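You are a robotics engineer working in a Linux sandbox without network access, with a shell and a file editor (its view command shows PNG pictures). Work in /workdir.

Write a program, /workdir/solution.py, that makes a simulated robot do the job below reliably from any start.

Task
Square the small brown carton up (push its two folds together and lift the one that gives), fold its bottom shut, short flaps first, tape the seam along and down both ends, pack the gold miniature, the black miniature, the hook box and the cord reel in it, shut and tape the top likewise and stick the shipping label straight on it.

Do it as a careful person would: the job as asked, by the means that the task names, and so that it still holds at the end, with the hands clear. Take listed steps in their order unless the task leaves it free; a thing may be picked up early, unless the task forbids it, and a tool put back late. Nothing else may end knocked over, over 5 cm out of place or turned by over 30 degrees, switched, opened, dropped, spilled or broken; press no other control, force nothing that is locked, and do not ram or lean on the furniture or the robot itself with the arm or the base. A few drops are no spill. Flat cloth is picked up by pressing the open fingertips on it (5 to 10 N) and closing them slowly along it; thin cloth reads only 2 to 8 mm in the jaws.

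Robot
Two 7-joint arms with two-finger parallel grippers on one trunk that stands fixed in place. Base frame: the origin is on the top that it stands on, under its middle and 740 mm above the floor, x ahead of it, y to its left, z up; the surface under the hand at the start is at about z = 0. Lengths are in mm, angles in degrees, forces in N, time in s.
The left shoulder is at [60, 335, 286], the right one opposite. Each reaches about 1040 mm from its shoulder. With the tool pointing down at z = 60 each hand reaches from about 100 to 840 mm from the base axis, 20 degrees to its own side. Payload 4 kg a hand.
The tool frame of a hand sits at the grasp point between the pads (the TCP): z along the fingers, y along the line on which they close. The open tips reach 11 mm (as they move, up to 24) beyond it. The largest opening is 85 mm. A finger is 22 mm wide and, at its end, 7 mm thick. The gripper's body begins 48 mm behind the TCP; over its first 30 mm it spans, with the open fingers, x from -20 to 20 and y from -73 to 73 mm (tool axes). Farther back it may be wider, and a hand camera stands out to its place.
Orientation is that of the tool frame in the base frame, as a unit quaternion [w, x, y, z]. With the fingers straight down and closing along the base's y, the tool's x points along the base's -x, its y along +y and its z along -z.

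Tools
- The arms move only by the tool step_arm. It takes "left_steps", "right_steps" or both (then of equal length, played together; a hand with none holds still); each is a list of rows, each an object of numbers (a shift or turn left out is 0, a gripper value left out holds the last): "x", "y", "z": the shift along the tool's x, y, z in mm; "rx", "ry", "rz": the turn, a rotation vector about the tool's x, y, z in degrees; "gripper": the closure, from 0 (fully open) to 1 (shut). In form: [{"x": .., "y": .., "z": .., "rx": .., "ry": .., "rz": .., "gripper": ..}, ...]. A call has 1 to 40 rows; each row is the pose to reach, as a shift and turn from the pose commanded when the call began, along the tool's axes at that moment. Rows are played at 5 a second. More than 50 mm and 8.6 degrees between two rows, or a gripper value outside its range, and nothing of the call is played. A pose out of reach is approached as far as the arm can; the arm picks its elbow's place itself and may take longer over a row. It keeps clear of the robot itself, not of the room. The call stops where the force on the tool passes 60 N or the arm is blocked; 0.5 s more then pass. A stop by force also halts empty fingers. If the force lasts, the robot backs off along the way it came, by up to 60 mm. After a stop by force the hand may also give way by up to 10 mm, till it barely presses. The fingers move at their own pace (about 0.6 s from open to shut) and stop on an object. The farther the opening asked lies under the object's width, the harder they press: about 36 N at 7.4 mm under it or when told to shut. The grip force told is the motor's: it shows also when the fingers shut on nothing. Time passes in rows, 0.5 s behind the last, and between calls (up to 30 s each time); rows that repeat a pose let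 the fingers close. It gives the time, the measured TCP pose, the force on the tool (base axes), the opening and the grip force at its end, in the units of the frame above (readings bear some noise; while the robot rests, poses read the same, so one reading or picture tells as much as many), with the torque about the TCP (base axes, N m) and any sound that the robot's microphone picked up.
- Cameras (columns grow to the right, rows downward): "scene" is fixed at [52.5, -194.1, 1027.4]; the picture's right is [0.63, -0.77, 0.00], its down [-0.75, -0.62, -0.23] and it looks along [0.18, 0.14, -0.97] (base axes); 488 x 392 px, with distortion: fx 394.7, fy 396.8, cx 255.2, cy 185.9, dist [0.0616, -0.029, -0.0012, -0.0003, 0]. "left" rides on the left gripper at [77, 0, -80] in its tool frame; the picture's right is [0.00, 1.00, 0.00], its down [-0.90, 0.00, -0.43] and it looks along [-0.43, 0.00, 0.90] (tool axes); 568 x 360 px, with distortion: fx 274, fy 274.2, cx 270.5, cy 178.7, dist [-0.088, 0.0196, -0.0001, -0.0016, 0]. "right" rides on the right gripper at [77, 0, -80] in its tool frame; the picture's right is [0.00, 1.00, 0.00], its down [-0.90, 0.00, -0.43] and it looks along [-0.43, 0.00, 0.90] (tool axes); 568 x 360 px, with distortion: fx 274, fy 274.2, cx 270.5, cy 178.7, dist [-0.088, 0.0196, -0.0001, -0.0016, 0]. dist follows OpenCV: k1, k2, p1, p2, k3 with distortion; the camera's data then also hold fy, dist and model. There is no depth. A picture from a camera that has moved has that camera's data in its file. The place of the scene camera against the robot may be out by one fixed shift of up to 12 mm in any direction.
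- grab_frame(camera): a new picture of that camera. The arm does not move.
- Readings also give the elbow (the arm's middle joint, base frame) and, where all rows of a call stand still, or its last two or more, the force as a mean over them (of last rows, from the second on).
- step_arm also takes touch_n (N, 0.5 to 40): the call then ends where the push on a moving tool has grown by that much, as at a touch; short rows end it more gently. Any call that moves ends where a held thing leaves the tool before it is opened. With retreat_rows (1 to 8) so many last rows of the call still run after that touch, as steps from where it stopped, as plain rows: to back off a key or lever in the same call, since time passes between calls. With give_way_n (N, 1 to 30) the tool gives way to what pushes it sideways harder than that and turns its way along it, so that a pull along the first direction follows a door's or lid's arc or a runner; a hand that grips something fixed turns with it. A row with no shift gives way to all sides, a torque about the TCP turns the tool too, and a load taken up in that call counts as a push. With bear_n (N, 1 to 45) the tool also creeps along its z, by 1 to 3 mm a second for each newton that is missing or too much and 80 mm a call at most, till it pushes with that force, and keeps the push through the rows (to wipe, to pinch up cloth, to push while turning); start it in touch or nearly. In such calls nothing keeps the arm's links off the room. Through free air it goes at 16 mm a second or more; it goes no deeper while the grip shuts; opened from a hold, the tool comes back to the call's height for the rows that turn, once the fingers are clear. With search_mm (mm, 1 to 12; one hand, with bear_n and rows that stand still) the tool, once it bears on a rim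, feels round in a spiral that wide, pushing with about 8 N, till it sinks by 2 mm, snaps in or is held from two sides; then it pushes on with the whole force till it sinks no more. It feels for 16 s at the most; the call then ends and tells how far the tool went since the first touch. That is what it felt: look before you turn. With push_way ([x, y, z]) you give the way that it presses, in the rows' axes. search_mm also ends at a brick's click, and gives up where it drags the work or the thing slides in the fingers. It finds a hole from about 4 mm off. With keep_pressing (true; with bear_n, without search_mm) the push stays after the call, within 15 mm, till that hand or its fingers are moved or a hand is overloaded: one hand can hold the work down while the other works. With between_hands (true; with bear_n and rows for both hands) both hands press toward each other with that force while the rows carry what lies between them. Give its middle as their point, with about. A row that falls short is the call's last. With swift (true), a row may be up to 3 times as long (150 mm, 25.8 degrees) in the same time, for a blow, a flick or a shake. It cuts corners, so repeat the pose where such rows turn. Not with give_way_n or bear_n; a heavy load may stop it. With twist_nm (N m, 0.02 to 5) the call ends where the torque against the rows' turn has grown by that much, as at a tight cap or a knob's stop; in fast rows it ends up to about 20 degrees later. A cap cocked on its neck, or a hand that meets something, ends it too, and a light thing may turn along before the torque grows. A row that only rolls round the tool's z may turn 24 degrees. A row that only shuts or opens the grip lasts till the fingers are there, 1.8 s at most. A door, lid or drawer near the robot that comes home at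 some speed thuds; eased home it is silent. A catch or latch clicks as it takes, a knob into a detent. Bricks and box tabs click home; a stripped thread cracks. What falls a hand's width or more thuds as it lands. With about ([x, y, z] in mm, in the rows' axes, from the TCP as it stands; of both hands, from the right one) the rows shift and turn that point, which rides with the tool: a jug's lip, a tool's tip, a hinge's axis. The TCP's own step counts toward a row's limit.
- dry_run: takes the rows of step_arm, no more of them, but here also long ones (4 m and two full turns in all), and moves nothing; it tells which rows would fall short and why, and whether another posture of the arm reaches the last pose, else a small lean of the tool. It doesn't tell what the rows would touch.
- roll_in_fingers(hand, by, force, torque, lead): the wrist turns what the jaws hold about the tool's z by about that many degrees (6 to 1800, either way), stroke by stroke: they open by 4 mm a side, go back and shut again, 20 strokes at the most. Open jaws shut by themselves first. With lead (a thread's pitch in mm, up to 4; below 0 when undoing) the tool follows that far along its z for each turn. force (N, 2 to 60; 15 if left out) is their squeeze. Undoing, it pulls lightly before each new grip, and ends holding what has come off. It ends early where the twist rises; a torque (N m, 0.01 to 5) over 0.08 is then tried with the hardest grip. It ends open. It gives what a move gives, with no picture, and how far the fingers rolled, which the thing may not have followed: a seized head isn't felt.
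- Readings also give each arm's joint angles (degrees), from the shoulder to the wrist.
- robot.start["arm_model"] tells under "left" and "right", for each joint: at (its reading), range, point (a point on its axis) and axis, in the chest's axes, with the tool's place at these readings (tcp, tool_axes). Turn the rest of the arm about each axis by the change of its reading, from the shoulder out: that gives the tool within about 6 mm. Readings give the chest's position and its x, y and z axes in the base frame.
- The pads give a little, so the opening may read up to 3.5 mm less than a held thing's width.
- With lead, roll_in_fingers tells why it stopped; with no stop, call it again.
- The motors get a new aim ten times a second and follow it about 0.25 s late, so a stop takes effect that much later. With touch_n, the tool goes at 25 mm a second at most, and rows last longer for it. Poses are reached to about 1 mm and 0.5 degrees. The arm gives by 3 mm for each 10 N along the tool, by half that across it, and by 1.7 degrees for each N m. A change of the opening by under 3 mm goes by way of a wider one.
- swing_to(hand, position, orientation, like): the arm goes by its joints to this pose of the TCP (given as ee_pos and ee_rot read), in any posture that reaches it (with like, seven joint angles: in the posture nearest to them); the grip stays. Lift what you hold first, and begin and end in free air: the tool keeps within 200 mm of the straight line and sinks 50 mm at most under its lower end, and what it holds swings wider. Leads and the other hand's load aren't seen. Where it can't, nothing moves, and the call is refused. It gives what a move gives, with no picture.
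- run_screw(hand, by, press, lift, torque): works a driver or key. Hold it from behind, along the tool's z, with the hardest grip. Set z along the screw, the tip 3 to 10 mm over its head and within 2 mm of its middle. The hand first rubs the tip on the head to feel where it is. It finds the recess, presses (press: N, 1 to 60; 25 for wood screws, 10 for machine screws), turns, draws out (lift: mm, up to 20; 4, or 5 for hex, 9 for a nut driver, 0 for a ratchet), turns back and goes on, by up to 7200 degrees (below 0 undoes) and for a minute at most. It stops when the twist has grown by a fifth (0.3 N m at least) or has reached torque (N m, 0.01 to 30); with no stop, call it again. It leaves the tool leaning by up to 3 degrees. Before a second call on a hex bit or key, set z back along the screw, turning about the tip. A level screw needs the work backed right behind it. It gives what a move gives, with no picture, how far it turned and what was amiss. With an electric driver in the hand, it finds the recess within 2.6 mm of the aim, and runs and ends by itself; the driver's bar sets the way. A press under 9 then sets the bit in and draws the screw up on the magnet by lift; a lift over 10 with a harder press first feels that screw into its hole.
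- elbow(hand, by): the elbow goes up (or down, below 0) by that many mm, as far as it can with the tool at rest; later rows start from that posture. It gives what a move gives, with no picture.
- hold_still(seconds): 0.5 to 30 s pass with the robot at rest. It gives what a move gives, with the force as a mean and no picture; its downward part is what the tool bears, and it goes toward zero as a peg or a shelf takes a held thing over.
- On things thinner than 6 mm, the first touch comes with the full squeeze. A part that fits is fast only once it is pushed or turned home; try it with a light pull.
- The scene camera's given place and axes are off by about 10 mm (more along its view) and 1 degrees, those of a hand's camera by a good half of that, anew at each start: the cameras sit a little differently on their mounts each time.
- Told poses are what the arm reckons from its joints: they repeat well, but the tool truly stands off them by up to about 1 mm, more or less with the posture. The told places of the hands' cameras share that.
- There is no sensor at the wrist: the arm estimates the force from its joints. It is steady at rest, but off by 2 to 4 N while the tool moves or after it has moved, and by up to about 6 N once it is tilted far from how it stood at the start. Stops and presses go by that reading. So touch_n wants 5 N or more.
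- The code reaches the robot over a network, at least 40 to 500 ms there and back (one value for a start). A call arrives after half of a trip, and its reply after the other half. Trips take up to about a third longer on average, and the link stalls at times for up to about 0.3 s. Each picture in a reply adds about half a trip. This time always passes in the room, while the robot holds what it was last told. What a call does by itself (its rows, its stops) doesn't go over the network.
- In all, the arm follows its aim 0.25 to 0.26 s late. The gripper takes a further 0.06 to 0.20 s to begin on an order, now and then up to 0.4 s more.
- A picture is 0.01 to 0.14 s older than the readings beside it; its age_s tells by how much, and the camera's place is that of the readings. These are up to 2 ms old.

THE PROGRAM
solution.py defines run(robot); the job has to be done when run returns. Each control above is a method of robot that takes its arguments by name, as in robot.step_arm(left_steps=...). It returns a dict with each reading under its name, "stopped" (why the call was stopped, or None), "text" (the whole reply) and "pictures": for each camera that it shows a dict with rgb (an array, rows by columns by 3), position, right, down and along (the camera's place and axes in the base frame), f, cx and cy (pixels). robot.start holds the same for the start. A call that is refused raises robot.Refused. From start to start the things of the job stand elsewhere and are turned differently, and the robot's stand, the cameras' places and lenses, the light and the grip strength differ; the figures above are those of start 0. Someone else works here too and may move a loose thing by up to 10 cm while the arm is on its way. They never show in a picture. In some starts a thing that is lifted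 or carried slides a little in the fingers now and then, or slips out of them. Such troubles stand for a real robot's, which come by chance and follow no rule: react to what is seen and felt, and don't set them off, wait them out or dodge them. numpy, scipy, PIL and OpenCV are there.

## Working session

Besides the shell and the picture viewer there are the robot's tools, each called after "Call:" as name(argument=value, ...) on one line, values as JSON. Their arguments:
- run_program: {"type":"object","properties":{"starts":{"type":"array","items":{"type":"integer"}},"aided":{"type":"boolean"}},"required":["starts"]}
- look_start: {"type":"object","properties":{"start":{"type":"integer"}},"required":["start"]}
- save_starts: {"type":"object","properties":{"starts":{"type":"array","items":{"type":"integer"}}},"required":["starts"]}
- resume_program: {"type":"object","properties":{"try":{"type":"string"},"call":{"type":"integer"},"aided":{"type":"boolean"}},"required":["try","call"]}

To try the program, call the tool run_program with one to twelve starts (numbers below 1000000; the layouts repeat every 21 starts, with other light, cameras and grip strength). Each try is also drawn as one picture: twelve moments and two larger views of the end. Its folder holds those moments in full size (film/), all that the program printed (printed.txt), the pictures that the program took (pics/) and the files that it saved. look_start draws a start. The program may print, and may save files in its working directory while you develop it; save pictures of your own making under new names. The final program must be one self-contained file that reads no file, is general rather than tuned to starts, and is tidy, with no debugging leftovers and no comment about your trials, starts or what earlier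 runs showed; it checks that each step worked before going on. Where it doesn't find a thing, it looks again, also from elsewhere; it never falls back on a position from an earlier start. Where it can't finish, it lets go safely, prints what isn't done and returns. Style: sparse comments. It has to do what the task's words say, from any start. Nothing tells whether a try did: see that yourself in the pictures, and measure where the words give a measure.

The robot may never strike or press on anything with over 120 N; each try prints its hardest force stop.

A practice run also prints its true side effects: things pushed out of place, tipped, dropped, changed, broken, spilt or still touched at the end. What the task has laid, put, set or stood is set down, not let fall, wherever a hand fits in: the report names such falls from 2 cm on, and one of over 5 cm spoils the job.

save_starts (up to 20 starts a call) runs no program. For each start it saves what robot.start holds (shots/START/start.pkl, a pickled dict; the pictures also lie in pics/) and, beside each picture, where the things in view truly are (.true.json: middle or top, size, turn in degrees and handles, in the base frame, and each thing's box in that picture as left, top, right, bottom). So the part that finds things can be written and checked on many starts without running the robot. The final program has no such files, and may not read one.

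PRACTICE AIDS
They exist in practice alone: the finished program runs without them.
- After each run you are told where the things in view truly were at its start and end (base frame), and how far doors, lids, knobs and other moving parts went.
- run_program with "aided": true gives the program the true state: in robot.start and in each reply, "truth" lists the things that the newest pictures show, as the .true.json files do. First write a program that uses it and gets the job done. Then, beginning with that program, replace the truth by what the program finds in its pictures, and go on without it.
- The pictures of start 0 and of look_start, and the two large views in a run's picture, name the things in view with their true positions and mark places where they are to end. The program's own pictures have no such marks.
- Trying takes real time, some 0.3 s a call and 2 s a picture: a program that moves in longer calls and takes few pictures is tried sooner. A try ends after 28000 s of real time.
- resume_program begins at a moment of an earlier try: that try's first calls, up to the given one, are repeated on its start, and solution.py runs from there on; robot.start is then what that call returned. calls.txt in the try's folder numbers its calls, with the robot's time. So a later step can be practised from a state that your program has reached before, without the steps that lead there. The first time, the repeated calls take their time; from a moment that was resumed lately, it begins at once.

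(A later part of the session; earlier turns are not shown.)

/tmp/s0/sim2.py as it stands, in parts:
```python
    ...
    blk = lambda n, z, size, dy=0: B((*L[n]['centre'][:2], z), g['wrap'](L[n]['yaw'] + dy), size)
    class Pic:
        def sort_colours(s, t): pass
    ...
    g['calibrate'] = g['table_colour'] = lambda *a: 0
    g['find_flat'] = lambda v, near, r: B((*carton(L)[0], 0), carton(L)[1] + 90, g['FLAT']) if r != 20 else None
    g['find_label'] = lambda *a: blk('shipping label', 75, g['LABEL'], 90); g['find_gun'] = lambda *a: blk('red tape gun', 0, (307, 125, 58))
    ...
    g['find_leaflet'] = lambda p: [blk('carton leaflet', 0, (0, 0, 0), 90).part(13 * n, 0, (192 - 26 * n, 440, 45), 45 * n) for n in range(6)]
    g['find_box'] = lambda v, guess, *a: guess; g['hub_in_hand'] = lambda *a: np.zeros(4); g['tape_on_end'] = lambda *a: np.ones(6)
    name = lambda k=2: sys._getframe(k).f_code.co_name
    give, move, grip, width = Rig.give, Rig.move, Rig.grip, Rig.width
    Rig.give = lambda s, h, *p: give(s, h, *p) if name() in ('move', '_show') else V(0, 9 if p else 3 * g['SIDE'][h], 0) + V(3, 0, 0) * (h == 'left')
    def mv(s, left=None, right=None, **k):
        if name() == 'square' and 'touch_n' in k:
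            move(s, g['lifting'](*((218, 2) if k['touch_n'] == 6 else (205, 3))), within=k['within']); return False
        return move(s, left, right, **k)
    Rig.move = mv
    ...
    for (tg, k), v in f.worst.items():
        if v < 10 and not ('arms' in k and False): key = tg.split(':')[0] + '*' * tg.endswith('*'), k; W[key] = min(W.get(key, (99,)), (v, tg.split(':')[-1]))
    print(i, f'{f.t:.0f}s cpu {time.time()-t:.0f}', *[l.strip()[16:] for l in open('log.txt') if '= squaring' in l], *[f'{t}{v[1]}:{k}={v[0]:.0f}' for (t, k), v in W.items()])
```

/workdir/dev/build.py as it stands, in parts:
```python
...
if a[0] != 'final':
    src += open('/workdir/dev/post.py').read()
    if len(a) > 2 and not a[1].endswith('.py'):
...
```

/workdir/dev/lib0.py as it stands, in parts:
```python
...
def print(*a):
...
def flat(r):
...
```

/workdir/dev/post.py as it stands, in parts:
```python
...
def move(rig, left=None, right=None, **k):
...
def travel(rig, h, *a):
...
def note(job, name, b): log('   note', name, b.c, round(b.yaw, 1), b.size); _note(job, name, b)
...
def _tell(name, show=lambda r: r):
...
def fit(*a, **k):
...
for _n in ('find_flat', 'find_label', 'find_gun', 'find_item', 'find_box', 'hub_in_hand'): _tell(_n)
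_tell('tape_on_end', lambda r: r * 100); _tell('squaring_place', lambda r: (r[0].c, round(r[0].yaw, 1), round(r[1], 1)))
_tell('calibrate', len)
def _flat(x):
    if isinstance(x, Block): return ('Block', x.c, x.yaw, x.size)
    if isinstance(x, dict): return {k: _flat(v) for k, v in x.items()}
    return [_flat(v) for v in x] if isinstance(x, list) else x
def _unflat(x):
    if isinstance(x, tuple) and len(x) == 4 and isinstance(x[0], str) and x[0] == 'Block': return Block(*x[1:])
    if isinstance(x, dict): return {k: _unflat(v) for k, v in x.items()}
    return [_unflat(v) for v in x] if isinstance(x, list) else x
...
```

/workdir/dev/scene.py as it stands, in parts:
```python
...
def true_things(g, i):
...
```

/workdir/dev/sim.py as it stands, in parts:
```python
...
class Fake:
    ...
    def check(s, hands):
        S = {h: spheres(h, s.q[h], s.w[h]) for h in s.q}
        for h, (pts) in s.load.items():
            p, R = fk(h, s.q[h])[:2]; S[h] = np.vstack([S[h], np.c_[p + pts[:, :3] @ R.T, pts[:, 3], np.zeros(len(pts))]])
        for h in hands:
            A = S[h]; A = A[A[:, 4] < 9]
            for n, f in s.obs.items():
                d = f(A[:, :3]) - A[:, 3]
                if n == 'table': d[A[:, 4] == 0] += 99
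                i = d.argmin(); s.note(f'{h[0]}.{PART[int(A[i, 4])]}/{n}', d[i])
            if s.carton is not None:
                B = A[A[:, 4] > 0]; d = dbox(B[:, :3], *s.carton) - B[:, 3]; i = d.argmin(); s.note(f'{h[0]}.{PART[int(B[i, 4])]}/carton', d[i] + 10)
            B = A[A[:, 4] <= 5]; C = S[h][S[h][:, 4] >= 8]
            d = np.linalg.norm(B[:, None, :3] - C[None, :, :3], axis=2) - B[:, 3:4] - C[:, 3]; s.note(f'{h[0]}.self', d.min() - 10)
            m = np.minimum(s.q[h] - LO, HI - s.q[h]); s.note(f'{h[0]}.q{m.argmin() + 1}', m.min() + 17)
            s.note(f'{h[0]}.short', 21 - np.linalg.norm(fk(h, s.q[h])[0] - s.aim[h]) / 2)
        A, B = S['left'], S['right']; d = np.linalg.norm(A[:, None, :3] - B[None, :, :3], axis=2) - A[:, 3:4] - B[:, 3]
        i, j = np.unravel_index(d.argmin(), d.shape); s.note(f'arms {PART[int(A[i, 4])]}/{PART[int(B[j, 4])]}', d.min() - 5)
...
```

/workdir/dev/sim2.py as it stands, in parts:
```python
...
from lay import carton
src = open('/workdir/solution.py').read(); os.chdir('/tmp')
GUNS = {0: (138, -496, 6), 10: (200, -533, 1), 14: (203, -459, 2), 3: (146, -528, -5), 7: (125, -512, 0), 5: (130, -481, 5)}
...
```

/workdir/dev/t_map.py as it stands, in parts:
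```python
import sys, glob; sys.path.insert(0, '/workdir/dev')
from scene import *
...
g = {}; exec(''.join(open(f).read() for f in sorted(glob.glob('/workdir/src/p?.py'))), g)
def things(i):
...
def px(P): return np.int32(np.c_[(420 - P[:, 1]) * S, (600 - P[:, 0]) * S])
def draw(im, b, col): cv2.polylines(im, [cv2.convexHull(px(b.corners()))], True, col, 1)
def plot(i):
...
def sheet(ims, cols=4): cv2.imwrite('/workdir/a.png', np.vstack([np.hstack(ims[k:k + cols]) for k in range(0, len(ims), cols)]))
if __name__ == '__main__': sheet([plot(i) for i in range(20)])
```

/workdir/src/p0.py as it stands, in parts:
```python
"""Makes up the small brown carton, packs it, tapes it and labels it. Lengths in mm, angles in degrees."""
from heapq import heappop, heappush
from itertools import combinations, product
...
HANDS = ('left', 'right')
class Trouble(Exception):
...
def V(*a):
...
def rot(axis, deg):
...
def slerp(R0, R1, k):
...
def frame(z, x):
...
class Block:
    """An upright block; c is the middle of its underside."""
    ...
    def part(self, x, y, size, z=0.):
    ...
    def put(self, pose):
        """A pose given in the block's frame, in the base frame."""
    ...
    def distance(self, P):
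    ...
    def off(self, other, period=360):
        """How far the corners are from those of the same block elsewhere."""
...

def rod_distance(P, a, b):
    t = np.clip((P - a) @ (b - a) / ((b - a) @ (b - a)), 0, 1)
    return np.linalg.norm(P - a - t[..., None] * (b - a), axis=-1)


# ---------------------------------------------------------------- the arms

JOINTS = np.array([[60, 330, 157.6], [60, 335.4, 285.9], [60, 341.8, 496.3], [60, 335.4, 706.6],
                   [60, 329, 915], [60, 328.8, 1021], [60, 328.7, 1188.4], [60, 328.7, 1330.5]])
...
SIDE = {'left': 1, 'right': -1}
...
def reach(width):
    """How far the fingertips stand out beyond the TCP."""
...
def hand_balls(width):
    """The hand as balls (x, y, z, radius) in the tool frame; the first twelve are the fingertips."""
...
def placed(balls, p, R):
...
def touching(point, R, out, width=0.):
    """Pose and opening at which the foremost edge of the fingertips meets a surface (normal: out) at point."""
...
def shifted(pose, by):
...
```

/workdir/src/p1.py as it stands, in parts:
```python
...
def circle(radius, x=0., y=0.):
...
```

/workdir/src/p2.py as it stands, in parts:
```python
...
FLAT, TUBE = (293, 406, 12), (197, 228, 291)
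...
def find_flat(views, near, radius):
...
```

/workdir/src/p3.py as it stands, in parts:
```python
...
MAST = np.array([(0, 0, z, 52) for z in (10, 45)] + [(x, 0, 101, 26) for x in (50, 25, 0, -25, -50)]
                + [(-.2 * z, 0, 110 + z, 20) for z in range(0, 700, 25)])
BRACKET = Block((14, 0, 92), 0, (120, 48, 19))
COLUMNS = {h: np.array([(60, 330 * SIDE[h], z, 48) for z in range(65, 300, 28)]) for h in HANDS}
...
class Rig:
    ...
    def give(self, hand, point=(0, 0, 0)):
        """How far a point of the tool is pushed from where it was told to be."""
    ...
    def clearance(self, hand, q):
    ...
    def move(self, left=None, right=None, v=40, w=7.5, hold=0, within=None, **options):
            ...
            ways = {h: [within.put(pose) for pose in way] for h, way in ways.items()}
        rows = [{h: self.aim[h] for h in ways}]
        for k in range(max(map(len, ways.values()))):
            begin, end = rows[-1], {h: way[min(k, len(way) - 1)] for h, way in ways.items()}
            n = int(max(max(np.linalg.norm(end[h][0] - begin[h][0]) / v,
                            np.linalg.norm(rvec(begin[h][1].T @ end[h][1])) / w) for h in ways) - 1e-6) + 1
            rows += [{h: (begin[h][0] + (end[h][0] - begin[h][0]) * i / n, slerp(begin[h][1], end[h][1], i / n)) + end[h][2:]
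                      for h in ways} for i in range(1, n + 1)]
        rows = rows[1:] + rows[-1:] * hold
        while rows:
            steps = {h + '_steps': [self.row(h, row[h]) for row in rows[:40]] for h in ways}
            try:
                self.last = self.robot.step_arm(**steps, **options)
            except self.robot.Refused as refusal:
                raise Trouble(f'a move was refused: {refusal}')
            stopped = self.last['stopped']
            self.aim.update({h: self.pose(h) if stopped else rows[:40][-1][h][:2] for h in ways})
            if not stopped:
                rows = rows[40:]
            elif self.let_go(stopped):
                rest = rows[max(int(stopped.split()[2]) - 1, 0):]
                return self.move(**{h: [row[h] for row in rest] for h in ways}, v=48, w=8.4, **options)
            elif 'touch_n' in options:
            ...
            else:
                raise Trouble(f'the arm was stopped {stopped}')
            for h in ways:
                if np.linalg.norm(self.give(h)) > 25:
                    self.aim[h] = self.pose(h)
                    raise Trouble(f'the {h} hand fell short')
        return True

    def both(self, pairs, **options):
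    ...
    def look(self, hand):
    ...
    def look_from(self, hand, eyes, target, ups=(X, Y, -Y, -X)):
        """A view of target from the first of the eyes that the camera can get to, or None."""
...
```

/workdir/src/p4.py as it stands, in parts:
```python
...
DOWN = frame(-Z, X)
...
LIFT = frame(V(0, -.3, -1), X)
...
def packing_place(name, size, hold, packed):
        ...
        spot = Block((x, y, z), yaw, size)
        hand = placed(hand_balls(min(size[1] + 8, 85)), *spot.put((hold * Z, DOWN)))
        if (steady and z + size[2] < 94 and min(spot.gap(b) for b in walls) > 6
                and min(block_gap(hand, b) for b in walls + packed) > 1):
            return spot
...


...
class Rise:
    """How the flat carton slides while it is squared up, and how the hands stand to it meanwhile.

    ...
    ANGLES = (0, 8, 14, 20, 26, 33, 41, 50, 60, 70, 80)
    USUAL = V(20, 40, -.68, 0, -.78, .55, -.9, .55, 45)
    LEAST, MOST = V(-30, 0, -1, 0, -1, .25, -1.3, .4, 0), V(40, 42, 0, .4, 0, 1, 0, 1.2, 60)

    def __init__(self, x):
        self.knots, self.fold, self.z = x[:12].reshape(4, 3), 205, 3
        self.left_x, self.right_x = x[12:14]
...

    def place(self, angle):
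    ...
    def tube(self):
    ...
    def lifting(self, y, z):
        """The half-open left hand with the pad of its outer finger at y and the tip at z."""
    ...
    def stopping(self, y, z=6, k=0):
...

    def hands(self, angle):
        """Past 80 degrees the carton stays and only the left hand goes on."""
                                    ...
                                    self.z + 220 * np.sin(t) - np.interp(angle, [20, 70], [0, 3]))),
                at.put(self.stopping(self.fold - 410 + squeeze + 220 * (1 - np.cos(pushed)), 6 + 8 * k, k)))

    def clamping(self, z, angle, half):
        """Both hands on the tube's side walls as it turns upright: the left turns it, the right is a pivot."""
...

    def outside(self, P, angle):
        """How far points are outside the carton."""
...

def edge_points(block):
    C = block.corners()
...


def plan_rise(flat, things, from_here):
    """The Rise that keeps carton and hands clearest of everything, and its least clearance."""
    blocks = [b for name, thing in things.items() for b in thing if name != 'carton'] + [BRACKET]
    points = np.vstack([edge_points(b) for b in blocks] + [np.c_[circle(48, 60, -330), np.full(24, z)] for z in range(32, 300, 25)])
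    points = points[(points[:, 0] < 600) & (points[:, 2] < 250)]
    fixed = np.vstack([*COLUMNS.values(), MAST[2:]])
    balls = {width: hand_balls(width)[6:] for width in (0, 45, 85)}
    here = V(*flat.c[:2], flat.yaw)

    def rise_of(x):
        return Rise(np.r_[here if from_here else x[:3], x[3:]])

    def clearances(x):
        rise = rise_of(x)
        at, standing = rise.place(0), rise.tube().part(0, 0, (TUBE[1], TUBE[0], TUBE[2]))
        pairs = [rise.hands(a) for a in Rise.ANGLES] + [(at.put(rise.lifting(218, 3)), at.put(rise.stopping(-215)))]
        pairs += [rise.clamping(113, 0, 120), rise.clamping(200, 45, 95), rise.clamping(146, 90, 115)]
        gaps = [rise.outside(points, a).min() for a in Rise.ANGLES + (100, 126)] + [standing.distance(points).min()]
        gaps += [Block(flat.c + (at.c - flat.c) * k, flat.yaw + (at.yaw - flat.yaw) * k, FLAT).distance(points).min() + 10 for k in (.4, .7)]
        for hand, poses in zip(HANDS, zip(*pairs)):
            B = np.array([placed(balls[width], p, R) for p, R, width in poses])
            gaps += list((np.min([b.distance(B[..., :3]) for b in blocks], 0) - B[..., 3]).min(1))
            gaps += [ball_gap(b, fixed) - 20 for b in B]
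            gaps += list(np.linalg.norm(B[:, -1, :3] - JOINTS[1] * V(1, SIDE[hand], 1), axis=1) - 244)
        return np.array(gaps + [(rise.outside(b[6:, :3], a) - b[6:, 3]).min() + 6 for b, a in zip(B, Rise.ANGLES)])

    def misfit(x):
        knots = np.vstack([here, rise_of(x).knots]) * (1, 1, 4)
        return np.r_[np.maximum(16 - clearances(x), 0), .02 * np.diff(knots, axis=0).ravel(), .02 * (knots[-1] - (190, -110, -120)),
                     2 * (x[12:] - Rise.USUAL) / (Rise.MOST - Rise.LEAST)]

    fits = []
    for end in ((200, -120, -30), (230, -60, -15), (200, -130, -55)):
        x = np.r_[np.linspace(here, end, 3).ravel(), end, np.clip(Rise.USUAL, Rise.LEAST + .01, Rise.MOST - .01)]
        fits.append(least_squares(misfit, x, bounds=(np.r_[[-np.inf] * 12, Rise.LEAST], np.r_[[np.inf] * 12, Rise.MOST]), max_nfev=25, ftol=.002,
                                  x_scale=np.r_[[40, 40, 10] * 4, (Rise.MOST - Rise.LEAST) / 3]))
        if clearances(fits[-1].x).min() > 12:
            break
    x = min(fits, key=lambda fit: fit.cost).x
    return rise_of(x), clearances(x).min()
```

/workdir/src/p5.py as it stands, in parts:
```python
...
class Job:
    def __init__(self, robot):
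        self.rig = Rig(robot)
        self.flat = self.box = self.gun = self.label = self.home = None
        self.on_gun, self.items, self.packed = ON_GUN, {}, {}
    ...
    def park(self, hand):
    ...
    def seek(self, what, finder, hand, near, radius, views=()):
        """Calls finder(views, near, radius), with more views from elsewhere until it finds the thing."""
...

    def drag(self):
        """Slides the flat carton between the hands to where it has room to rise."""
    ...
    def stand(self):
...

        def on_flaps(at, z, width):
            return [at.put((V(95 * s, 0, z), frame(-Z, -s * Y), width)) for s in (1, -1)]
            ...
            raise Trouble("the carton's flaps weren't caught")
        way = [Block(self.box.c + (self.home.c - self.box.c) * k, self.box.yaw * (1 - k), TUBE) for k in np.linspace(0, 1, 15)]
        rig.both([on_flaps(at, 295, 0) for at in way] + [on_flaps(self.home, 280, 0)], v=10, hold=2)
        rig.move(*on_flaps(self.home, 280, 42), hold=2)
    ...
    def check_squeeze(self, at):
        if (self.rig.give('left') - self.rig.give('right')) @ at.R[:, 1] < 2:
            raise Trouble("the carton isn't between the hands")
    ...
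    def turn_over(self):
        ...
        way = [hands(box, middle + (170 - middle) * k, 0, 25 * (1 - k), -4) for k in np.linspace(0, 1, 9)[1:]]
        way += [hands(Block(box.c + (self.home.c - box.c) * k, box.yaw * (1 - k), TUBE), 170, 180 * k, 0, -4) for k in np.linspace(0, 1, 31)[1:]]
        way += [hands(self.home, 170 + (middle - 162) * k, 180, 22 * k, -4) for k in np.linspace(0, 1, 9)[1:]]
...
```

```bash
cd /workdir; cat > dev/t_rise.py <<'E'
import sys, time; sys.path.insert(0, '/workdir/dev')
from t_map import *
np.set_printoptions(precision=0, suppress=True, linewidth=200)
ims = []
def explain(r, job, lim=9):
    T = {n: bl for n, bl in job.rig.things.items() if n != 'carton'}; T['bracket'] = [g['BRACKET']]
    P = {n: np.vstack([g['edge_points'](b) for b in bl]) for n, bl in T.items()}
    P['column'] = np.vstack([np.c_[g['circle'](48, 60, -330), np.full(24, z)] for z in range(32, 300, 25)])
    out = {}
    def add(k, v, a): out[k] = min(out.get(k, (99,)), (round(v), str(a)))
    for a in r.ANGLES + (100, 126):
        for n in P: add('C/' + n, r.outside(P[n], a).min(), a)
    for n in P: add('C/' + n, r.tube().part(0, 0, (228, 197, 291)).distance(P[n]).min(), 'st')
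    at = r.place(0)
    pairs = [(a, r.hands(a)) for a in r.ANGLES] + [('in', (at.put(r.lifting(218, 3)), at.put(r.stopping(-215)))), ('c0', r.clamping(113, 0, 120)), ('c45', r.clamping(200, 45, 95)), ('c90', r.clamping(146, 90, 115))]
    for a, pair in pairs:
        for h, (p, R, w) in zip('lr', pair):
            B = g['placed'](g['hand_balls'](w)[6:], p, R)
            for n, bl in T.items(): add(h + '/' + n, min(g['block_gap'](B, b) for b in bl), a)
            add(h + '/fixed', g['ball_gap'](B, np.vstack([*g['COLUMNS'].values(), g['MAST'][2:]])) - 20, a)
            add(h + '/wrist', np.linalg.norm(B[-1, :3] - (60, 335 if h == 'l' else -335, 286)) - 244, a)
            if h == 'r' and isinstance(a, int): add('r/C', (r.outside(B[6:, :3], a) - B[6:, 3]).min() + 6, a)
    return ' '.join(f"{k.split()[0]}={v[0]}@{v[1]}" for k, v in sorted(out.items(), key=lambda kv: kv[1]) if v[0] < lim)
if __name__ == '__main__':
  for i in map(int, sys.argv[1:]) if sys.argv[1:] else range(20):
    job = things(i); flat = job.rig.things['carton'][0]; im = plot(i)
    t = time.time(); r, room = g['plan_rise'](flat, job.rig.things, False)
    print(i, f'{time.time() - t:.0f}s room {room:.1f}', r.knots[0], r.knots[3], explain(r, job), flush=True)
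    draw(im, r.place(0), (0, 200, 0)); draw(im, r.tube(), (200, 0, 200)); ims.append(im)
    for a in r.ANGLES:
        for p in r.hands(a): cv2.circle(im, tuple(map(int, px(p[0][None])[0])), 2, (200, 0, 200), -1)
  if len(ims) == 20: sheet(ims)
E
OMP_NUM_THREADS=1 python3 dev/t_rise.py
```

```text
0 6s room 2.4 [ 137. -152.  -10.] [236. -66.  -5.] C/bracket=2@26 C/feeder=2@33 r/label=3@33 r/fixed=7@20 r/feeder=8@41
1 4s room 14.0 [ 161. -140.  -12.] [233. -56. -13.] 
2 10s room 1.8 [ 143. -168.   -8.] [224. -81.  -9.] C/feeder=2@26 C/bracket=2@26 l/gold=6@c90 l/black=6@c90
3 8s room 3.7 [ 109. -191.   -5.] [ 200. -131.  -22.] C/gold=4@26 r/label=5@70 C/column=6@14 C/feeder=6@26 C/bracket=6@26
4 7s room 6.1 [ 154. -169.   -5.] [ 222. -123.  -14.] C/feeder=6@126 C/bracket=7@20
5 7s room 13.1 [ 156. -152.  -11.] [ 209. -128.  -33.] 
6 7s room 11.1 [ 170. -183.  -18.] [220. -96. -32.] 
7 6s room 1.4 [ 180. -174.  -17.] [ 210. -157.  -24.] C/feeder=1@126 C/label=1@126
8 4s room 15.9 [ 187. -143.  -17.] [221. -93. -25.] 
9 4s room 15.2 [ 190. -148.  -18.] [ 216. -123.  -14.] 
10 6s room 0.0 [ 182. -158.  -24.] [ 225. -149.  -30.] C/board=0@0
11 7s room -0.8 [ 167. -128.  -15.] [ 201. -122.  -30.] r/tape=-1@in C/board=4@0 C/bracket=4@26 l/gold=4@in C/feeder=5@26 l/wrist=7@in
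12 5s room 13.5 [ 174. -135.  -17.] [224. -82. -24.] 
13 7s room 6.5 [ 165. -164.   -9.] [ 203. -127.  -28.] r/tape=6@in C/bracket=7@20 l/gold=7@in l/black=7@in
14 7s room -2.3 [ 148. -127.   -8.] [230. -80. -14.] C/bracket=-2@33 C/feeder=-1@41 l/wrist=0@in C/black=1@50 r/label=6@50 l/black=8@in
15 6s room 4.0 [ 116. -185.   -7.] [ 201. -124.  -28.] r/label=4@70 C/bracket=7@20 C/gold=7@26 C/column=8@14 C/feeder=8@26
16 5s room 14.4 [ 167. -139.  -10.] [222. -94. -25.] 
17 8s room 4.8 [ 160. -122.  -13.] [233. -86. -23.] C/feeder=5@26 C/bracket=5@26
18 8s room -7.7 [ 128. -188.    2.] [ 210. -134.  -29.] r/tape=-8@in l/gold=2@in l/wrist=3@in C/column=5@14 C/bracket=7@20 C/board=8@80
19 2s room 13.2 [ 177. -184.  -18.] [ 207. -119.  -28.] 
```

```bash
cd /workdir; python3 - <<'E'
s=open('src/p4.py').read()
a=s.index("def plan_rise")
s=s[:a]+'''def plan_rise(flat, things, from_here):
    """The Rise that keeps carton and hands clearest of everything, and its least clearance."""
    blocks = [b for name, thing in things.items() for b in thing if name != 'carton'] + [BRACKET]
    column = np.vstack([np.c_[circle(48, 60, -330), np.full(24, z)] for z in range(40, 240, 25)])
    points = np.vstack([edge_points(b) for b in blocks[:-1]] + [column])
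    points = points[(points[:, 0] < 600) & (points[:, 2] < 240) & (np.abs(points[:, 1] + 100) < 380)]
    bracket = edge_points(BRACKET)
    fixed = np.vstack([*COLUMNS.values(), MAST[2:12]])
    balls = {width: hand_balls(width)[6:] for width in (0, 45, 85)}
    here = V(*flat.c[:2], flat.yaw)

    def rise_of(x):
        return Rise(np.r_[here if from_here else x[:3], x[3:]])

    def clearances(x):
        rise = rise_of(x)
        at, standing = rise.place(0), rise.tube().part(0, 0, (TUBE[1], TUBE[0], TUBE[2]))
        pairs = [rise.hands(a) for a in Rise.ANGLES] + [rise.beside()]
        pairs += [rise.clamping(113, 0, 120), rise.clamping(200, 45, 95), rise.clamping(146, 90, 115)]
        gaps = [rise.outside(points, a).min() + 3 for a in Rise.ANGLES + (100, 126)] + [standing.distance(points).min()]
        # A flap that brushes the bracket gives way.
        gaps += [rise.outside(bracket, a).min() + 8 for a in Rise.ANGLES]
        gaps += [between(flat, at, k).distance(points).min() + 12 for k in (.4, .7)]
        for hand, poses in zip(HANDS, zip(*pairs)):
            B = np.array([placed(balls[width], p, R) for p, R, width in poses])
            gaps += list((np.min([b.distance(B[..., :3]) for b in blocks], 0) - B[..., 3]).min(1))
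            gaps += list((np.linalg.norm(B[:, :, None, :3] - fixed[:, :3], axis=3) - B[..., 3:] - fixed[:, 3]).min((1, 2)) - 20)
            gaps += list(np.linalg.norm(B[:, -1, :3] - JOINTS[1] * V(1, SIDE[hand], 1), axis=1) - 240)
        return np.array(gaps + [(rise.outside(b[6:, :3], a) - b[6:, 3]).min() + 6 for b, a in zip(B, Rise.ANGLES)])

    def misfit(x):
        knots = np.vstack([here, rise_of(x).knots]) * (1, 1, 4)
        return np.r_[np.maximum(16 - clearances(x), 0) ** 1.5 / 2, .02 * np.diff(knots, axis=0).ravel(), .02 * (knots[-1] - (210, -100, -100)),
                     2 * (x[12:] - Rise.USUAL) / (Rise.MOST - Rise.LEAST)]

    fits = []
    for first, end in product([here] + [V(185, -135, -25)] * (not from_here), ((205, -120, -30), (235, -60, -20), (230, -80, -42))):
        x = np.r_[first, (first + 3 * V(*end)) / 4, end, end, np.clip(Rise.USUAL, Rise.LEAST + .02, Rise.MOST - .02)]
        fits.append(least_squares(misfit, x, bounds=(np.r_[[-np.inf] * 12, Rise.LEAST], np.r_[[np.inf] * 12, Rise.MOST]), max_nfev=30, ftol=.004,
                                  x_scale=np.r_[[40, 40, 10] * 4, (Rise.MOST - Rise.LEAST) / 3], diff_step=1e-3))
        if clearances(fits[-1].x).min() > 12:
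            break
    x = min(fits, key=lambda fit: fit.cost).x
    return rise_of(x), clearances(x).min()
'''
s=s.replace('''    def hands(self, angle):''','''    def beside(self):
        return self.place(0).put(self.lifting(215, 3)), self.place(0).put(self.stopping(-213))

    def hands(self, angle):''')
open('src/p4.py','w').write(s)
s=open('src/p0.py').read()
a=s.index("def rod_distance"); b=s.index("# ---------------------------------------------------------------- the arms")
s=s[:a]+'''def between(a, b, k):
    return Block(a.c + (b.c - a.c) * k, a.yaw + (b.yaw - a.yaw) * k, a.size)


'''+s[b:]
open('src/p0.py','w').write(s)
s=open('dev/t_rise.py').read()
s=s.replace("(at.put(r.lifting(218, 3)), at.put(r.stopping(-215)))","r.beside()").replace("range(32, 300, 25)","range(40, 300, 25)")
open('dev/t_rise.py','w').write(s)
E
OMP_NUM_THREADS=1 python3 dev/t_rise.py
```

```text
0 11s room 10.8 [ 141. -136.   -9.] [212. -99. -28.] C/bracket=6@41 C/feeder=8@14 C/black=8@14
1 2s room 13.3 [ 151. -151.   -7.] [ 203. -108.  -27.] C/bracket=7@100
2 13s room 6.3 [ 158. -122.  -10.] [ 206. -112.  -30.] C/feeder=3@126 C/label=3@126 C/bracket=4@33 C/board=6@80 l/gold=7@c90 l/black=7@c90 C/black=8@26
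3 14s room 10.5 [ 158. -182.  -19.] [ 209. -117.  -12.] C/bracket=4@50 C/feeder=7@26 C/gold=7@26
4 12s room 11.1 [ 146. -178.   -1.] [ 228. -123.  -14.] C/bracket=7@20 C/feeder=8@126
5 3s room 14.8 [ 152. -152.  -10.] [ 205. -119.  -28.] C/bracket=7@20
6 2s room 14.1 [ 159. -211.  -15.] [ 200. -113.  -29.] C/bracket=7@100
7 11s room 7.6 [ 162. -193.   -8.] [ 223. -145.  -31.] C/board=5@100 C/feeder=5@126 C/label=5@126 C/bracket=7@20 r/label=8@70
8 1s room 14.8 [ 154. -152.   -9.] [ 200. -116.  -26.] C/bracket=7@20
9 8s room 14.4 [ 184. -144.  -19.] [ 213. -104.  -32.] C/bracket=8@20
10 2s room 14.4 [ 134. -188.  -12.] [ 217. -150.  -28.] C/bracket=7@20
11 10s room 3.0 [ 181. -122.  -17.] [ 200. -124.  -30.] C/board=0@0 C/bracket=2@26 l/gold=4@in l/wrist=6@in C/feeder=8@26 C/gold=8@26 r/tape=8@in
12 1s room 14.8 [ 154. -152.   -9.] [ 200. -116.  -26.] C/bracket=7@20
13 6s room 15.7 [ 188. -149.  -19.] [ 199. -119.  -25.] C/bracket=8@100
14 11s room 2.1 [ 145. -128.   -9.] [223. -77. -14.] C/bracket=-3@33 C/black=-1@26 l/wrist=3@in C/feeder=6@20 r/label=7@60 C/board=8@80
15 2s room 12.8 [ 124. -188.   -6.] [ 197. -121.  -26.] C/bracket=6@26
16 1s room 14.8 [ 154. -152.   -9.] [ 200. -116.  -26.] C/bracket=7@20
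17 4s room 14.8 [ 147. -145.   -9.] [242. -79. -24.] C/bracket=7@20
18 9s room 14.8 [ 179. -149.  -14.] [ 206. -122.  -16.] C/bracket=7@20
19 1s room 13.5 [ 141. -203.   -8.] [ 202. -110.  -29.] C/bracket=7@20
```

```bash
cd /workdir; python3 - <<'E'
s=open('src/p4.py').read()
s=s.replace("self.stopping(self.fold - 410 + squeeze + 220 * (1 - np.cos(pushed)), 6 + 8 * k, k)","self.stopping(squeeze - 205 + 220 * (1 - np.cos(pushed)), 6 + 8 * k, k)")
s=s.replace('''    def __init__(self, x):
        self.knots, self.fold, self.z = x[:12].reshape(4, 3), 205, 3''','''    def __init__(self, x):
        self.x, self.knots, self.fold, self.z = x, x[:12].reshape(4, 3), 203, 3''')
s=s.replace('''    def clamping(self, z, angle, half):''','''    def leaving(self):
        return [self.place(80).put(self.stopping(y, z, 1)) for y, z in ((-45, 45), (-60, 130), (-75, 265))]

    def clamping(self, z, angle, half):''')
s=s.replace('''def plan_rise(flat, things, from_here):
    """The Rise that keeps carton and hands clearest of everything, and its least clearance."""''','''def plan_rise(flat, things, like=None):
    """The Rise that keeps carton and hands clearest of everything, and its least clearance.

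    It may begin somewhere else, unless it is to be like an earlier one."""''')
s=s.replace("here if from_here else x[:3]","here if like else x[:3]")
s=s.replace("""        pairs += [rise.clamping(113, 0, 120), rise.clamping(200, 45, 95), rise.clamping(146, 90, 115)]""","""        pairs += [(pairs[0][0], pose) for pose in rise.leaving()]
        pairs += [rise.clamping(*a) for a in ((113, 0, 120), (232, 0, 93), (260, 90, 93), (146, 90, 115))]""")
s=s.replace("""    fits = []
    for first, end in product([here] + [V(185, -135, -25)] * (not from_here), ((205, -120, -30), (235, -60, -20), (230, -80, -42))):
        x = np.r_[first, (first + 3 * V(*end)) / 4, end, end, np.clip(Rise.USUAL, Rise.LEAST + .02, Rise.MOST - .02)]
""","""    guesses = [np.r_[first, (first + 3 * V(*end)) / 4, end, end, Rise.USUAL]
               for first, end in product((here, V(185, -135, -25)), ((205, -120, -30), (235, -60, -20), (230, -80, -42)))]
    fits = []
    for x in [like.x] if like else guesses:
""")
s=s.replace("USUAL = V(20, 40, -.68, 0, -.78, .55, -.9, .55, 45)","USUAL = V(20, 38, -.68, .02, -.78, .55, -.9, .55, 45)")
open('src/p4.py','w').write(s)

s=open('src/p5.py').read()
a=s.index("    def drag(self):"); b=s.index("        def on_flaps(at, z, width):")
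s=s[:a]+'''    def measure_flat(self):
        flat = self.flat
        views = [self.rig.look_from(h, [flat.c + V(x, SIDE[h] * y, z) for x, y, z in ((130, 170, 400), (190, 190, 380), (190, 140, 440))],
                                    flat.at(20, 60 * SIDE[h])) for h in HANDS]
        self.flat = self.seek('carton', find_flat, 'right', flat.c, 120, filter(None, views))
        self.note('carton', self.flat)

    def hover_over_flat(self, poses):
        """Whether the carton is still in its place once the hands are over it."""
        rig = self.rig
        poses = [shifted(pose, 130 * Z) for pose in poses]
        for hand, pose in zip(HANDS, poses):
            rig.travel(hand, pose)
        rig.move(*poses, hold=1)
        seen = find_flat([rig.look(hand) for hand in HANDS], self.flat.c, 20)
        return seen is not None and seen.off(self.flat) < 16

    def slide(self, goal):
        """Pushes the flat carton over the bench with the fingertips on its top."""
        rig, flat = self.rig, self.flat
        spots = [((p - flat.c) @ flat.R)[:2] for p in (flat.at(60, 120), flat.at(100, -55))]

        def on_top(at, z):
            return [touching(at.at(*spot, z), frame(lean, s * Y), Z) for spot, lean, s in zip(spots, (V(-.2, -.2, -1), V(-.7, .1, -1)), (1, -1))]

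        if self.hover_over_flat(on_top(flat, 0)):
            rig.move(*on_top(flat, 25), v=25)
            rig.move(*on_top(flat, 6), v=4, hold=2)
            way = [between(flat, goal, k) for k in np.linspace(0, 1.05 + 3 / goal.off(flat), int(goal.off(flat) / 8) + 3)]
            rig.both([on_top(at, 6) for at in way[1:]] + [on_top(way[-2], 14), on_top(goal, 110)])
            self.flat = goal
        self.measure_flat()

    def make_room(self):
        """Returns how to square the carton up, having pushed it to where that can begin."""
        rise, room = plan_rise(self.flat, self.rig.things)
        for _ in range(3):
            if rise.place(0).off(self.flat) < 25:
                now, left = plan_rise(self.flat, self.rig.things, rise)
                if left > min(room - 2, 9):
                    return now
            self.slide(rise.place(0))
        return plan_rise(self.flat, self.rig.things, rise)[0]

    def lift_fold(self, rise):
        """Pushes the two folds together and lifts the left one a little. Returns whether it came."""
        rig, place = self.rig, rise.place(0)
        left, right = rise.beside()
        rig.move(shifted(left, 20 * Z), shifted(right, 20 * Z), v=25)
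        felt = rig.move(shifted(left, 8 * Z), right, v=4, touch_n=10)
        if felt:
            rig.move(shifted(left, -10 * Z), v=2, touch_n=6)
            rise.z = 4 + rig.pose('left')[0][2] - left[0][2]
            felt = rise.z < 7.5
        if felt:
            rig.move(rise.lifting(215, rise.z), rise.stopping(-205), within=place, v=4)
            felt = not rig.move(rise.lifting(185, rise.z), within=place, v=2, touch_n=8)
        if felt:
            rise.fold = (rig.pose('left')[0] - place.put(rise.lifting(0, rise.z))[0]) @ place.R[:, 1]
            rig.move(*rise.hands(0), v=3, hold=2)
            rig.both([rise.hands(a) for a in range(2, 9, 2)], hold=2)
            if self.squeeze(place) > 6:
                return True
        rig.move(*[[shifted(rig.aim[h], place.R @ V(0, y * SIDE[h], z)) for y, z in ((10, 0), (10, 130))] for h in HANDS], v=20)
        return False

    def square(self):
        rig = self.rig
        for _ in range(4):
            rise = self.make_room()
            if self.hover_over_flat(rise.beside()) and self.lift_fold(rise):
                break
            self.measure_flat()
        else:
            raise Trouble("the carton's fold didn't rise")
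        rig.both([rise.hands(a) for a in np.r_[9:27, 28:51:1.5]], v=12, hold=2)
        if self.squeeze(rise.place(50)) < 1.5:
            raise Trouble("the carton fell flat again")
        rig.both([rise.hands(a) for a in range(52, 81, 2)], v=12, hold=2)
        rig.move(right=rise.leaving())
        # Bent well past square, the creases no longer pull the standing carton flat.
        rig.move([rise.hands(a)[0] for a in range(84, 127, 3)], hold=2)
        rig.move([rise.hands(a)[0] for a in range(123, 89, -3)], hold=2)
        self.rise = rise
        self.note('carton', rise.tube())

    def squeeze(self, at):
        """How far what is between the hands pushes them apart."""
        return (self.rig.give('left') - self.rig.give('right')) @ at.R[:, 1]

    def stand(self):
        """Stands the tube on its top flaps and carries it to the work place."""
        rig, rise, tube, half = self.rig, self.rise, self.rise.tube(), 97
        across = tube.R[:, 1]
        rig.move(right=rise.clamping(113, 0, half + 25)[1])
        rig.move(right=rise.clamping(113, 0, half + 2)[1], v=8)
        # The lying tube would fall flat, so the left hand turns on the fingertip that holds it.
        (p, R), (goal, turned, _), tilt = rig.aim['left'], rise.clamping(113, 0, half)[0], rot(tube.R[:, 0], -6)
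        pad = V(0, 22.5 * np.sign(LIFT[1, 1]), 21)
        way = [(slerp(R, tilt @ tube.R @ frame(-Y, X), k), k) for k in np.linspace(0, 1, 11)[1:]]
        way = [(p + (R - Q) @ pad - 8 * k * Z, Q) for Q, k in way]
        rig.move(way + [(goal + 14 * across, tilt @ turned), (goal, turned, 85)], v=15, hold=2)
        rig.move(*rise.clamping(113, 0, half - 4), v=3, hold=2)
        self.check_squeeze(tube)
        turn = [(119 + 146 * np.sin(np.radians(a)) + 113 * np.cos(np.radians(a)), a) for a in range(0, 91, 6)]
        rig.both([rise.clamping(z, a, half - 4) for z, a in turn + [(156, 90)]], v=20, hold=1)
        self.check_squeeze(tube)
        rig.move(*rise.clamping(143, 90, half - 4), v=3, hold=2)
        left, right = rise.clamping(146, 90, half + 20)
        rig.move(left, right, v=5)
        rig.move(shifted(left, 30 * across + 190 * Z), shifted(right, 190 * Z - 10 * across))
        self.box = Block(tube.c, tube.yaw + 90, TUBE)
        self.note('carton', self.box)

'''+s[b:]
s=s.replace("""        way = [Block(self.box.c + (self.home.c - self.box.c) * k, self.box.yaw * (1 - k), TUBE) for k in np.linspace(0, 1, 15)]
""","""        way = [between(self.box, self.home, k) for k in np.linspace(0, 1, 15)]
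""")
s=s.replace("hands(Block(box.c + (self.home.c - box.c) * k, box.yaw * (1 - k), TUBE), 170","hands(between(box, self.home, k), 170")
s=s.replace("""        if (self.rig.give('left') - self.rig.give('right')) @ at.R[:, 1] < 2:""","""        if self.squeeze(at) < 2:""")
s=s.replace("self.flat = self.box = self.gun","self.flat = self.rise = self.box = self.gun")
s=s.replace("""        spots = [((p - flat.c) @ flat.R)[:2] for p in (flat.at(60, 120), flat.at(100, -55))]

        def on_top(at, z):
            return [touching(at.at(*spot, z), frame(lean, s * Y), Z) for spot, lean, s in zip(spots, (V(-.2, -.2, -1), V(-.7, .1, -1)), (1, -1))]
""","""
        def on_top(at, z):
            return (touching(at.at(45, 130, z), frame(V(-.2, -.2, -1), X), Z), touching(at.at(100, -70, z), frame(V(-.7, .1, -1), -Y), Z))
""")
open('src/p5.py','w').write(s)

s=open('src/p3.py').read()
s=s.replace("""            self.aim.update({h: self.pose(h) if stopped else rows[:40][-1][h][:2] for h in ways})
            if not stopped:
                rows = rows[40:]
""","""            short = re.findall(r'(left|right) hand out of reach[^:]*: row (\\d+)', self.last['text'])
            done = int(short[0][1]) if short else min(len(rows), 40)
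            self.aim.update({h: self.pose(h) if stopped or h in dict(short) else rows[done - 1][h][:2] for h in ways})
            if short and not stopped:
                failures += 1
                if failures > 3 or any(np.linalg.norm(self.aim[h][0] - rows[done - 1][h][0]) > 15 for h in ways):
                    raise Trouble(f'the {short[0][0]} hand fell short')
            if not stopped:
                rows = rows[done:]
""")
s=s.replace("""        rows = rows[1:] + rows[-1:] * hold
""","""        rows, failures = rows[1:] + rows[-1:] * hold, 0
""")
s=s.replace("""            for h in ways:
                if np.linalg.norm(self.give(h)) > 25:
                    self.aim[h] = self.pose(h)
                    raise Trouble(f'the {h} hand fell short')
""","""            if any(np.linalg.norm(self.give(h)) > 25 for h in ways):
                self.aim.update({h: self.pose(h) for h in ways})
                raise Trouble('the arms were in each other\\'s way')
""")
open('src/p3.py','w').write(s)
s=open('src/p0.py').read()
s=s.replace("from heapq","import re\nfrom heapq")
open('src/p0.py','w').write(s)

s=open('dev/post.py').read()
s=s.replace("_tell('squaring_place', lambda r: (r[0].c, round(r[0].yaw, 1), round(r[1], 1)))","_tell('plan_rise', lambda r: f'{r[0].knots[0]} {r[0].knots[3]} {r[1]:.1f}')")
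s=s.replace("    if isinstance(x, dict): return {k: _flat(v)","    if isinstance(x, Rise): return ('Rise', x.x, x.fold, x.z)\n    if isinstance(x, dict): return {k: _flat(v)")
s=s.replace("    if isinstance(x, dict): return {k: _unflat(v)","    if isinstance(x, tuple) and len(x) == 4 and isinstance(x[0], str) and x[0] == 'Rise':\n        r = Rise(x[1]); r.fold, r.z = x[2:]; return r\n    if isinstance(x, dict): return {k: _unflat(v)")
open('dev/post.py','w').write(s)

s=open('dev/sim2.py').read()
a=s.index("GUNS ="); b=s.index("    class Pic:")
s=s[:a]+'''from scene import true_things
VERBOSE = len(sys.argv) == 2 and not os.environ.get('Q')
for i in map(int, sys.argv[1:]):
    g = {'SIM': True}; exec(src, g); f = Fake(i, VERBOSE); B = g['Block']; V = g['V']; Rig, Job = g['Rig'], g['Job']
    T, leaf = true_things(g, i)
    if os.environ.get('LAST'): g['LAST'] = int(os.environ['LAST'])
'''+s[b:]
a=s.index("    g['find_flat']"); b=s.index("    g['find_box']")
s=s[:a]+'''    g['find_flat'] = lambda *a: job[0].flat or T['carton']; g['find_label'] = lambda *a: T['label']; g['find_gun'] = lambda *a: T['tape gun']
    g['find_board'] = lambda *a: T['board']; g['find_item'] = lambda v, n, *a: T[n]; g['find_leaflet'] = lambda p: leaf
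'''+s[b:]
s=s.replace("V(0, 9 if p else 3 * g['SIDE'][h], 0) + V(3, 0, 0) * (h == 'left')","V(0, 9 if p else 5 * g['SIDE'][h], 0) + V(3, 0, 0) * (h == 'left')")
a=s.index("        if name() == 'square'"); b=s.index("        return move(s, left, right, **k)")
s=s[:a]+'''        if name() == 'lift_fold' and k.get('touch_n') in (6, 8):
            p, R = s.aim['left']; move(s, (p - V(0, 0, 9) if k['touch_n'] == 6 else p - 14 * k['within'].R[:, 1], R)); return False
'''+s[b:]
s=s.replace("*[l.strip()[16:] for l in open('log.txt') if '= squaring' in l]","*[l.strip()[11:] for l in open('log.txt') if '= plan_rise' in l][-1:]")
s=s.replace("os.chdir('/tmp')","os.makedirs(f'/tmp/s{sys.argv[1]}', exist_ok=True); os.chdir(f'/tmp/s{sys.argv[1]}')")
s=s.replace("if v < 10 and not ('arms' in k and False)","if v < 6")
open('dev/sim2.py','w').write(s)
s=open('dev/sim.py').read()
s=s.replace("m.min() + 17)","m.min() + 6 if m.min() < 3 else 99)")
open('dev/sim.py','w').write(s)
E
cat > dev/simall.sh <<'E'
#!/bin/bash
cd /workdir; L=${@:-$(seq 0 19)}
for i in $L; do echo $i; done | xargs -P 2 -I{} sh -c 'Q=1 OMP_NUM_THREADS=1 python3 dev/sim2.py {} > /tmp/out{}.txt 2>&1'
for i in $L; do cat /tmp/out$i.txt | tail -4 | cut -c1-420; done
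E
chmod +x dev/simall.sh; python3 dev/build.py dev; LAST=3 dev/simall.sh
```

```text
0 216s cpu 17  [141.2 -146.8 -10.1] [211. -91.1 -19.4] 11.0 slide1115:r.knuckle/feeder=-30 slide1113:r.knuckle/label=-20 slide1115:r.camera/label=2 slide1115:r.camera/feeder=3
1 212s cpu 5  [170.2 -126.7 -11.7] [200.6 -110.8 -26.3] 13.4 slide1113:r.knuckle/feeder=-3 slide1113:r.camera/label=2 slide1115:r.camera/feeder=3
2 215s cpu 17  [156.3 -123.2 -8.4] [258.4 -110. -21.3] 9.0 slide1115:r.knuckle/feeder=-28 slide1113:r.knuckle/label=-20 slide1115:r.camera/label=2 slide1115:r.camera/feeder=3 stand1193:l.bump/gold miniature=4 stand1193:l.knuckle/black miniature=6
3 216s cpu 17  [113.6 -188.6 0.] [197.1 -128.2 -21.1] 8.8 slide1115:r.knuckle/label=-2 slide1115:r.knuckle/feeder=-6 slide1115:r.camera/label=2
4 208s cpu 15  [147.8 -179.9 0.6] [238.6 -126.3 -12.2] 11.3 slide1113:r.knuckle/feeder=-34 slide1113:r.knuckle/label=-20
5 209s cpu 6  [149.5 -153.3 -9.1] [205.9 -117. -27.6] 14.8 slide1115:r.camera/label=2
6 214s cpu 4  [147.5 -212. -12.7] [202.3 -110.6 -28.3] 14.7 hover_over_flat*1099*:arms wrist/camera=-3 slide1115:r.knuckle/feeder=-26 slide1113:r.knuckle/label=-20
7 214s cpu 10  [157.3 -184.5 -10.5] [249.8 -147.1 -17.9] 14.2 hover_over_flat*1099*:arms wrist/camera=1 slide1115:r.knuckle/feeder=-24 slide1113:r.knuckle/label=-18 slide1115:r.camera/label=2 stand1193:l.bump/gold miniature=6
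8 211s cpu 5  [147.1 -153.7 -8.7] [200.9 -115.4 -25.4] 14.8 slide1115:r.camera/label=2
9 211s cpu 8  [152.7 -155.8 -5.7] [209.6 -100.6 -32.7] 14.2 slide1115:r.camera/label=2 slide1115:r.camera/feeder=5 stand1187:l.wrist/gold miniature=3
10 216s cpu 9  [136.9 -187.8 -12.] [217.7 -149.7 -28.2] 14.8 slide1113:r.knuckle/feeder=-6 slide1113:r.camera/label=2
11 211s cpu 19  [166.3 -126.6 -13.9] [199.1 -113.6 -27.] 3.5 survey1035:l.wrist/cabinet=0 survey*1039*:l.wrist/cabinet=0 slide1115:r.camera/feeder=3 slide1115:r.camera/label=2 lift_fold1135:r.knuckle/tape gun=3 lift_fold1137:l.camera/gold miniature=3
12 211s cpu 5  [147.1 -153.7 -8.7] [200.9 -115.4 -25.4] 14.8 slide1115:r.camera/label=2
13 210s cpu 12  [190.7 -150.9 -17.4] [216.1 -133.7 -31.8] 14.3 slide1115:r.camera/label=2 slide1115:r.camera/feeder=3
14 218s cpu 27  [146. -128.8 -7.4] [224.3 -73.8 -11.8] 2.4 slide1115:r.knuckle/feeder=-29 slide1113:r.knuckle/label=-20 stand1193:l.bump/gold miniature=2
15 213s cpu 6  [135.1 -193.1 -7.4] [196.7 -120. -27.3] 12.7 slide1115:r.knuckle/feeder=-22 slide1113:r.knuckle/label=-19
16 211s cpu 6  [147.1 -153.7 -8.7] [200.9 -115.4 -25.4] 14.8 slide1115:r.camera/label=2 stand1187:l.wrist/gold miniature=-6
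17 213s cpu 7  [160. -119.6 -11.9] [209.9 -94.7 -35.2] 13.0 slide1115:r.knuckle/feeder=-16 slide1113:r.knuckle/label=-19 slide1115:r.camera/label=2 slide1115:r.camera/feeder=3
18 212s cpu 16  [176.8 -149.1 -14.9] [210. -138.9 -26.3] 14.8 slide1115:r.camera/label=2 slide1115:r.camera/feeder=3
19 208s cpu 7  [154.2 -207.5 -4.6] [206.4 -116. -28.1] 13.2 slide1115:r.knuckle/feeder=-18 slide1113:r.knuckle/label=-13
```

```bash
cd /workdir; python3 - <<'E'
s=open('src/p5.py').read()
a=s.index("    def hover_over_flat"); b=s.index("    def make_room")
s=s[:a]+'''    def hover_over_flat(self, *poses):
        """Whether the carton is still in its place once the hands are over it."""
        rig = self.rig
        poses = [shifted(pose, 130 * Z) for pose in poses]
        for hand, pose in zip(HANDS, poses):
            rig.travel(hand, pose)
        rig.move(*poses, hold=1)
        seen = find_flat([rig.look(hand) for hand in HANDS], self.flat.c, 20)
        return seen is not None and seen.off(self.flat) < 16

    def slide(self, goal):
        """Pushes the flat carton over the bench with the left hand's open fingertips on its top."""
        rig, flat = self.rig, self.flat

        def on_top(at, z):
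            return at.put(touching(V(35, 20, z), DOWN, Z, 85))

        self.park('right')
        if self.hover_over_flat(on_top(flat, 0)):
            rig.move(on_top(flat, 25), v=25)
            rig.move(on_top(flat, 6), v=4, hold=2)
            way = [between(flat, goal, k) for k in np.linspace(0, 1.05 + 3 / goal.off(flat), int(goal.off(flat) / 8) + 3)]
            rig.move([on_top(at, 6) for at in way[1:]] + [on_top(way[-2], 14), on_top(goal, 110)])
            self.flat = goal
        self.measure_flat()

'''+s[b:]
s=s.replace("self.hover_over_flat(rise.beside())","self.hover_over_flat(*rise.beside())")
s=s.replace("rot(tube.R[:, 0], -6)","rot(tube.R[:, 0], -5)").replace("(goal + 14 * across, tilt @ turned)","(goal + 13 * across + 15 * Z, tilt @ turned)")
open('src/p5.py','w').write(s)
E
python3 dev/build.py dev; LAST=3 dev/simall.sh 3 6 9 14 16 11; cat > /tmp/e.py <<'E'
LAST = 4
E
python3 dev/build.py dev 045 1 /tmp/e.py
```

```text
3 219s cpu 24  [113.6 -188.6 0.] [197.1 -128.2 -21.1] 8.8
6 213s cpu 6  [147.5 -212. -12.7] [202.3 -110.6 -28.3] 14.7
9 212s cpu 12  [152.7 -155.8 -5.7] [209.6 -100.6 -32.7] 14.2
14 215s cpu 22  [146. -128.8 -7.4] [224.3 -73.8 -11.8] 2.4 hover_over_flat*1099*:r.self=-5 stand1194:l.bump/gold miniature=2
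16 212s cpu 7  [147.1 -153.7 -8.7] [200.9 -115.4 -25.4] 14.8
11 210s cpu 19  [166.3 -126.6 -13.9] [199.1 -113.6 -27.] 3.5 survey1035:l.wrist/cabinet=0 survey*1039*:l.wrist/cabinet=0 hover_over_flat*1099*:r.self=-5 lift_fold1136:r.knuckle/tape gun=3 lift_fold1138:l.camera/gold miniature=3
045_start12 call 27
```

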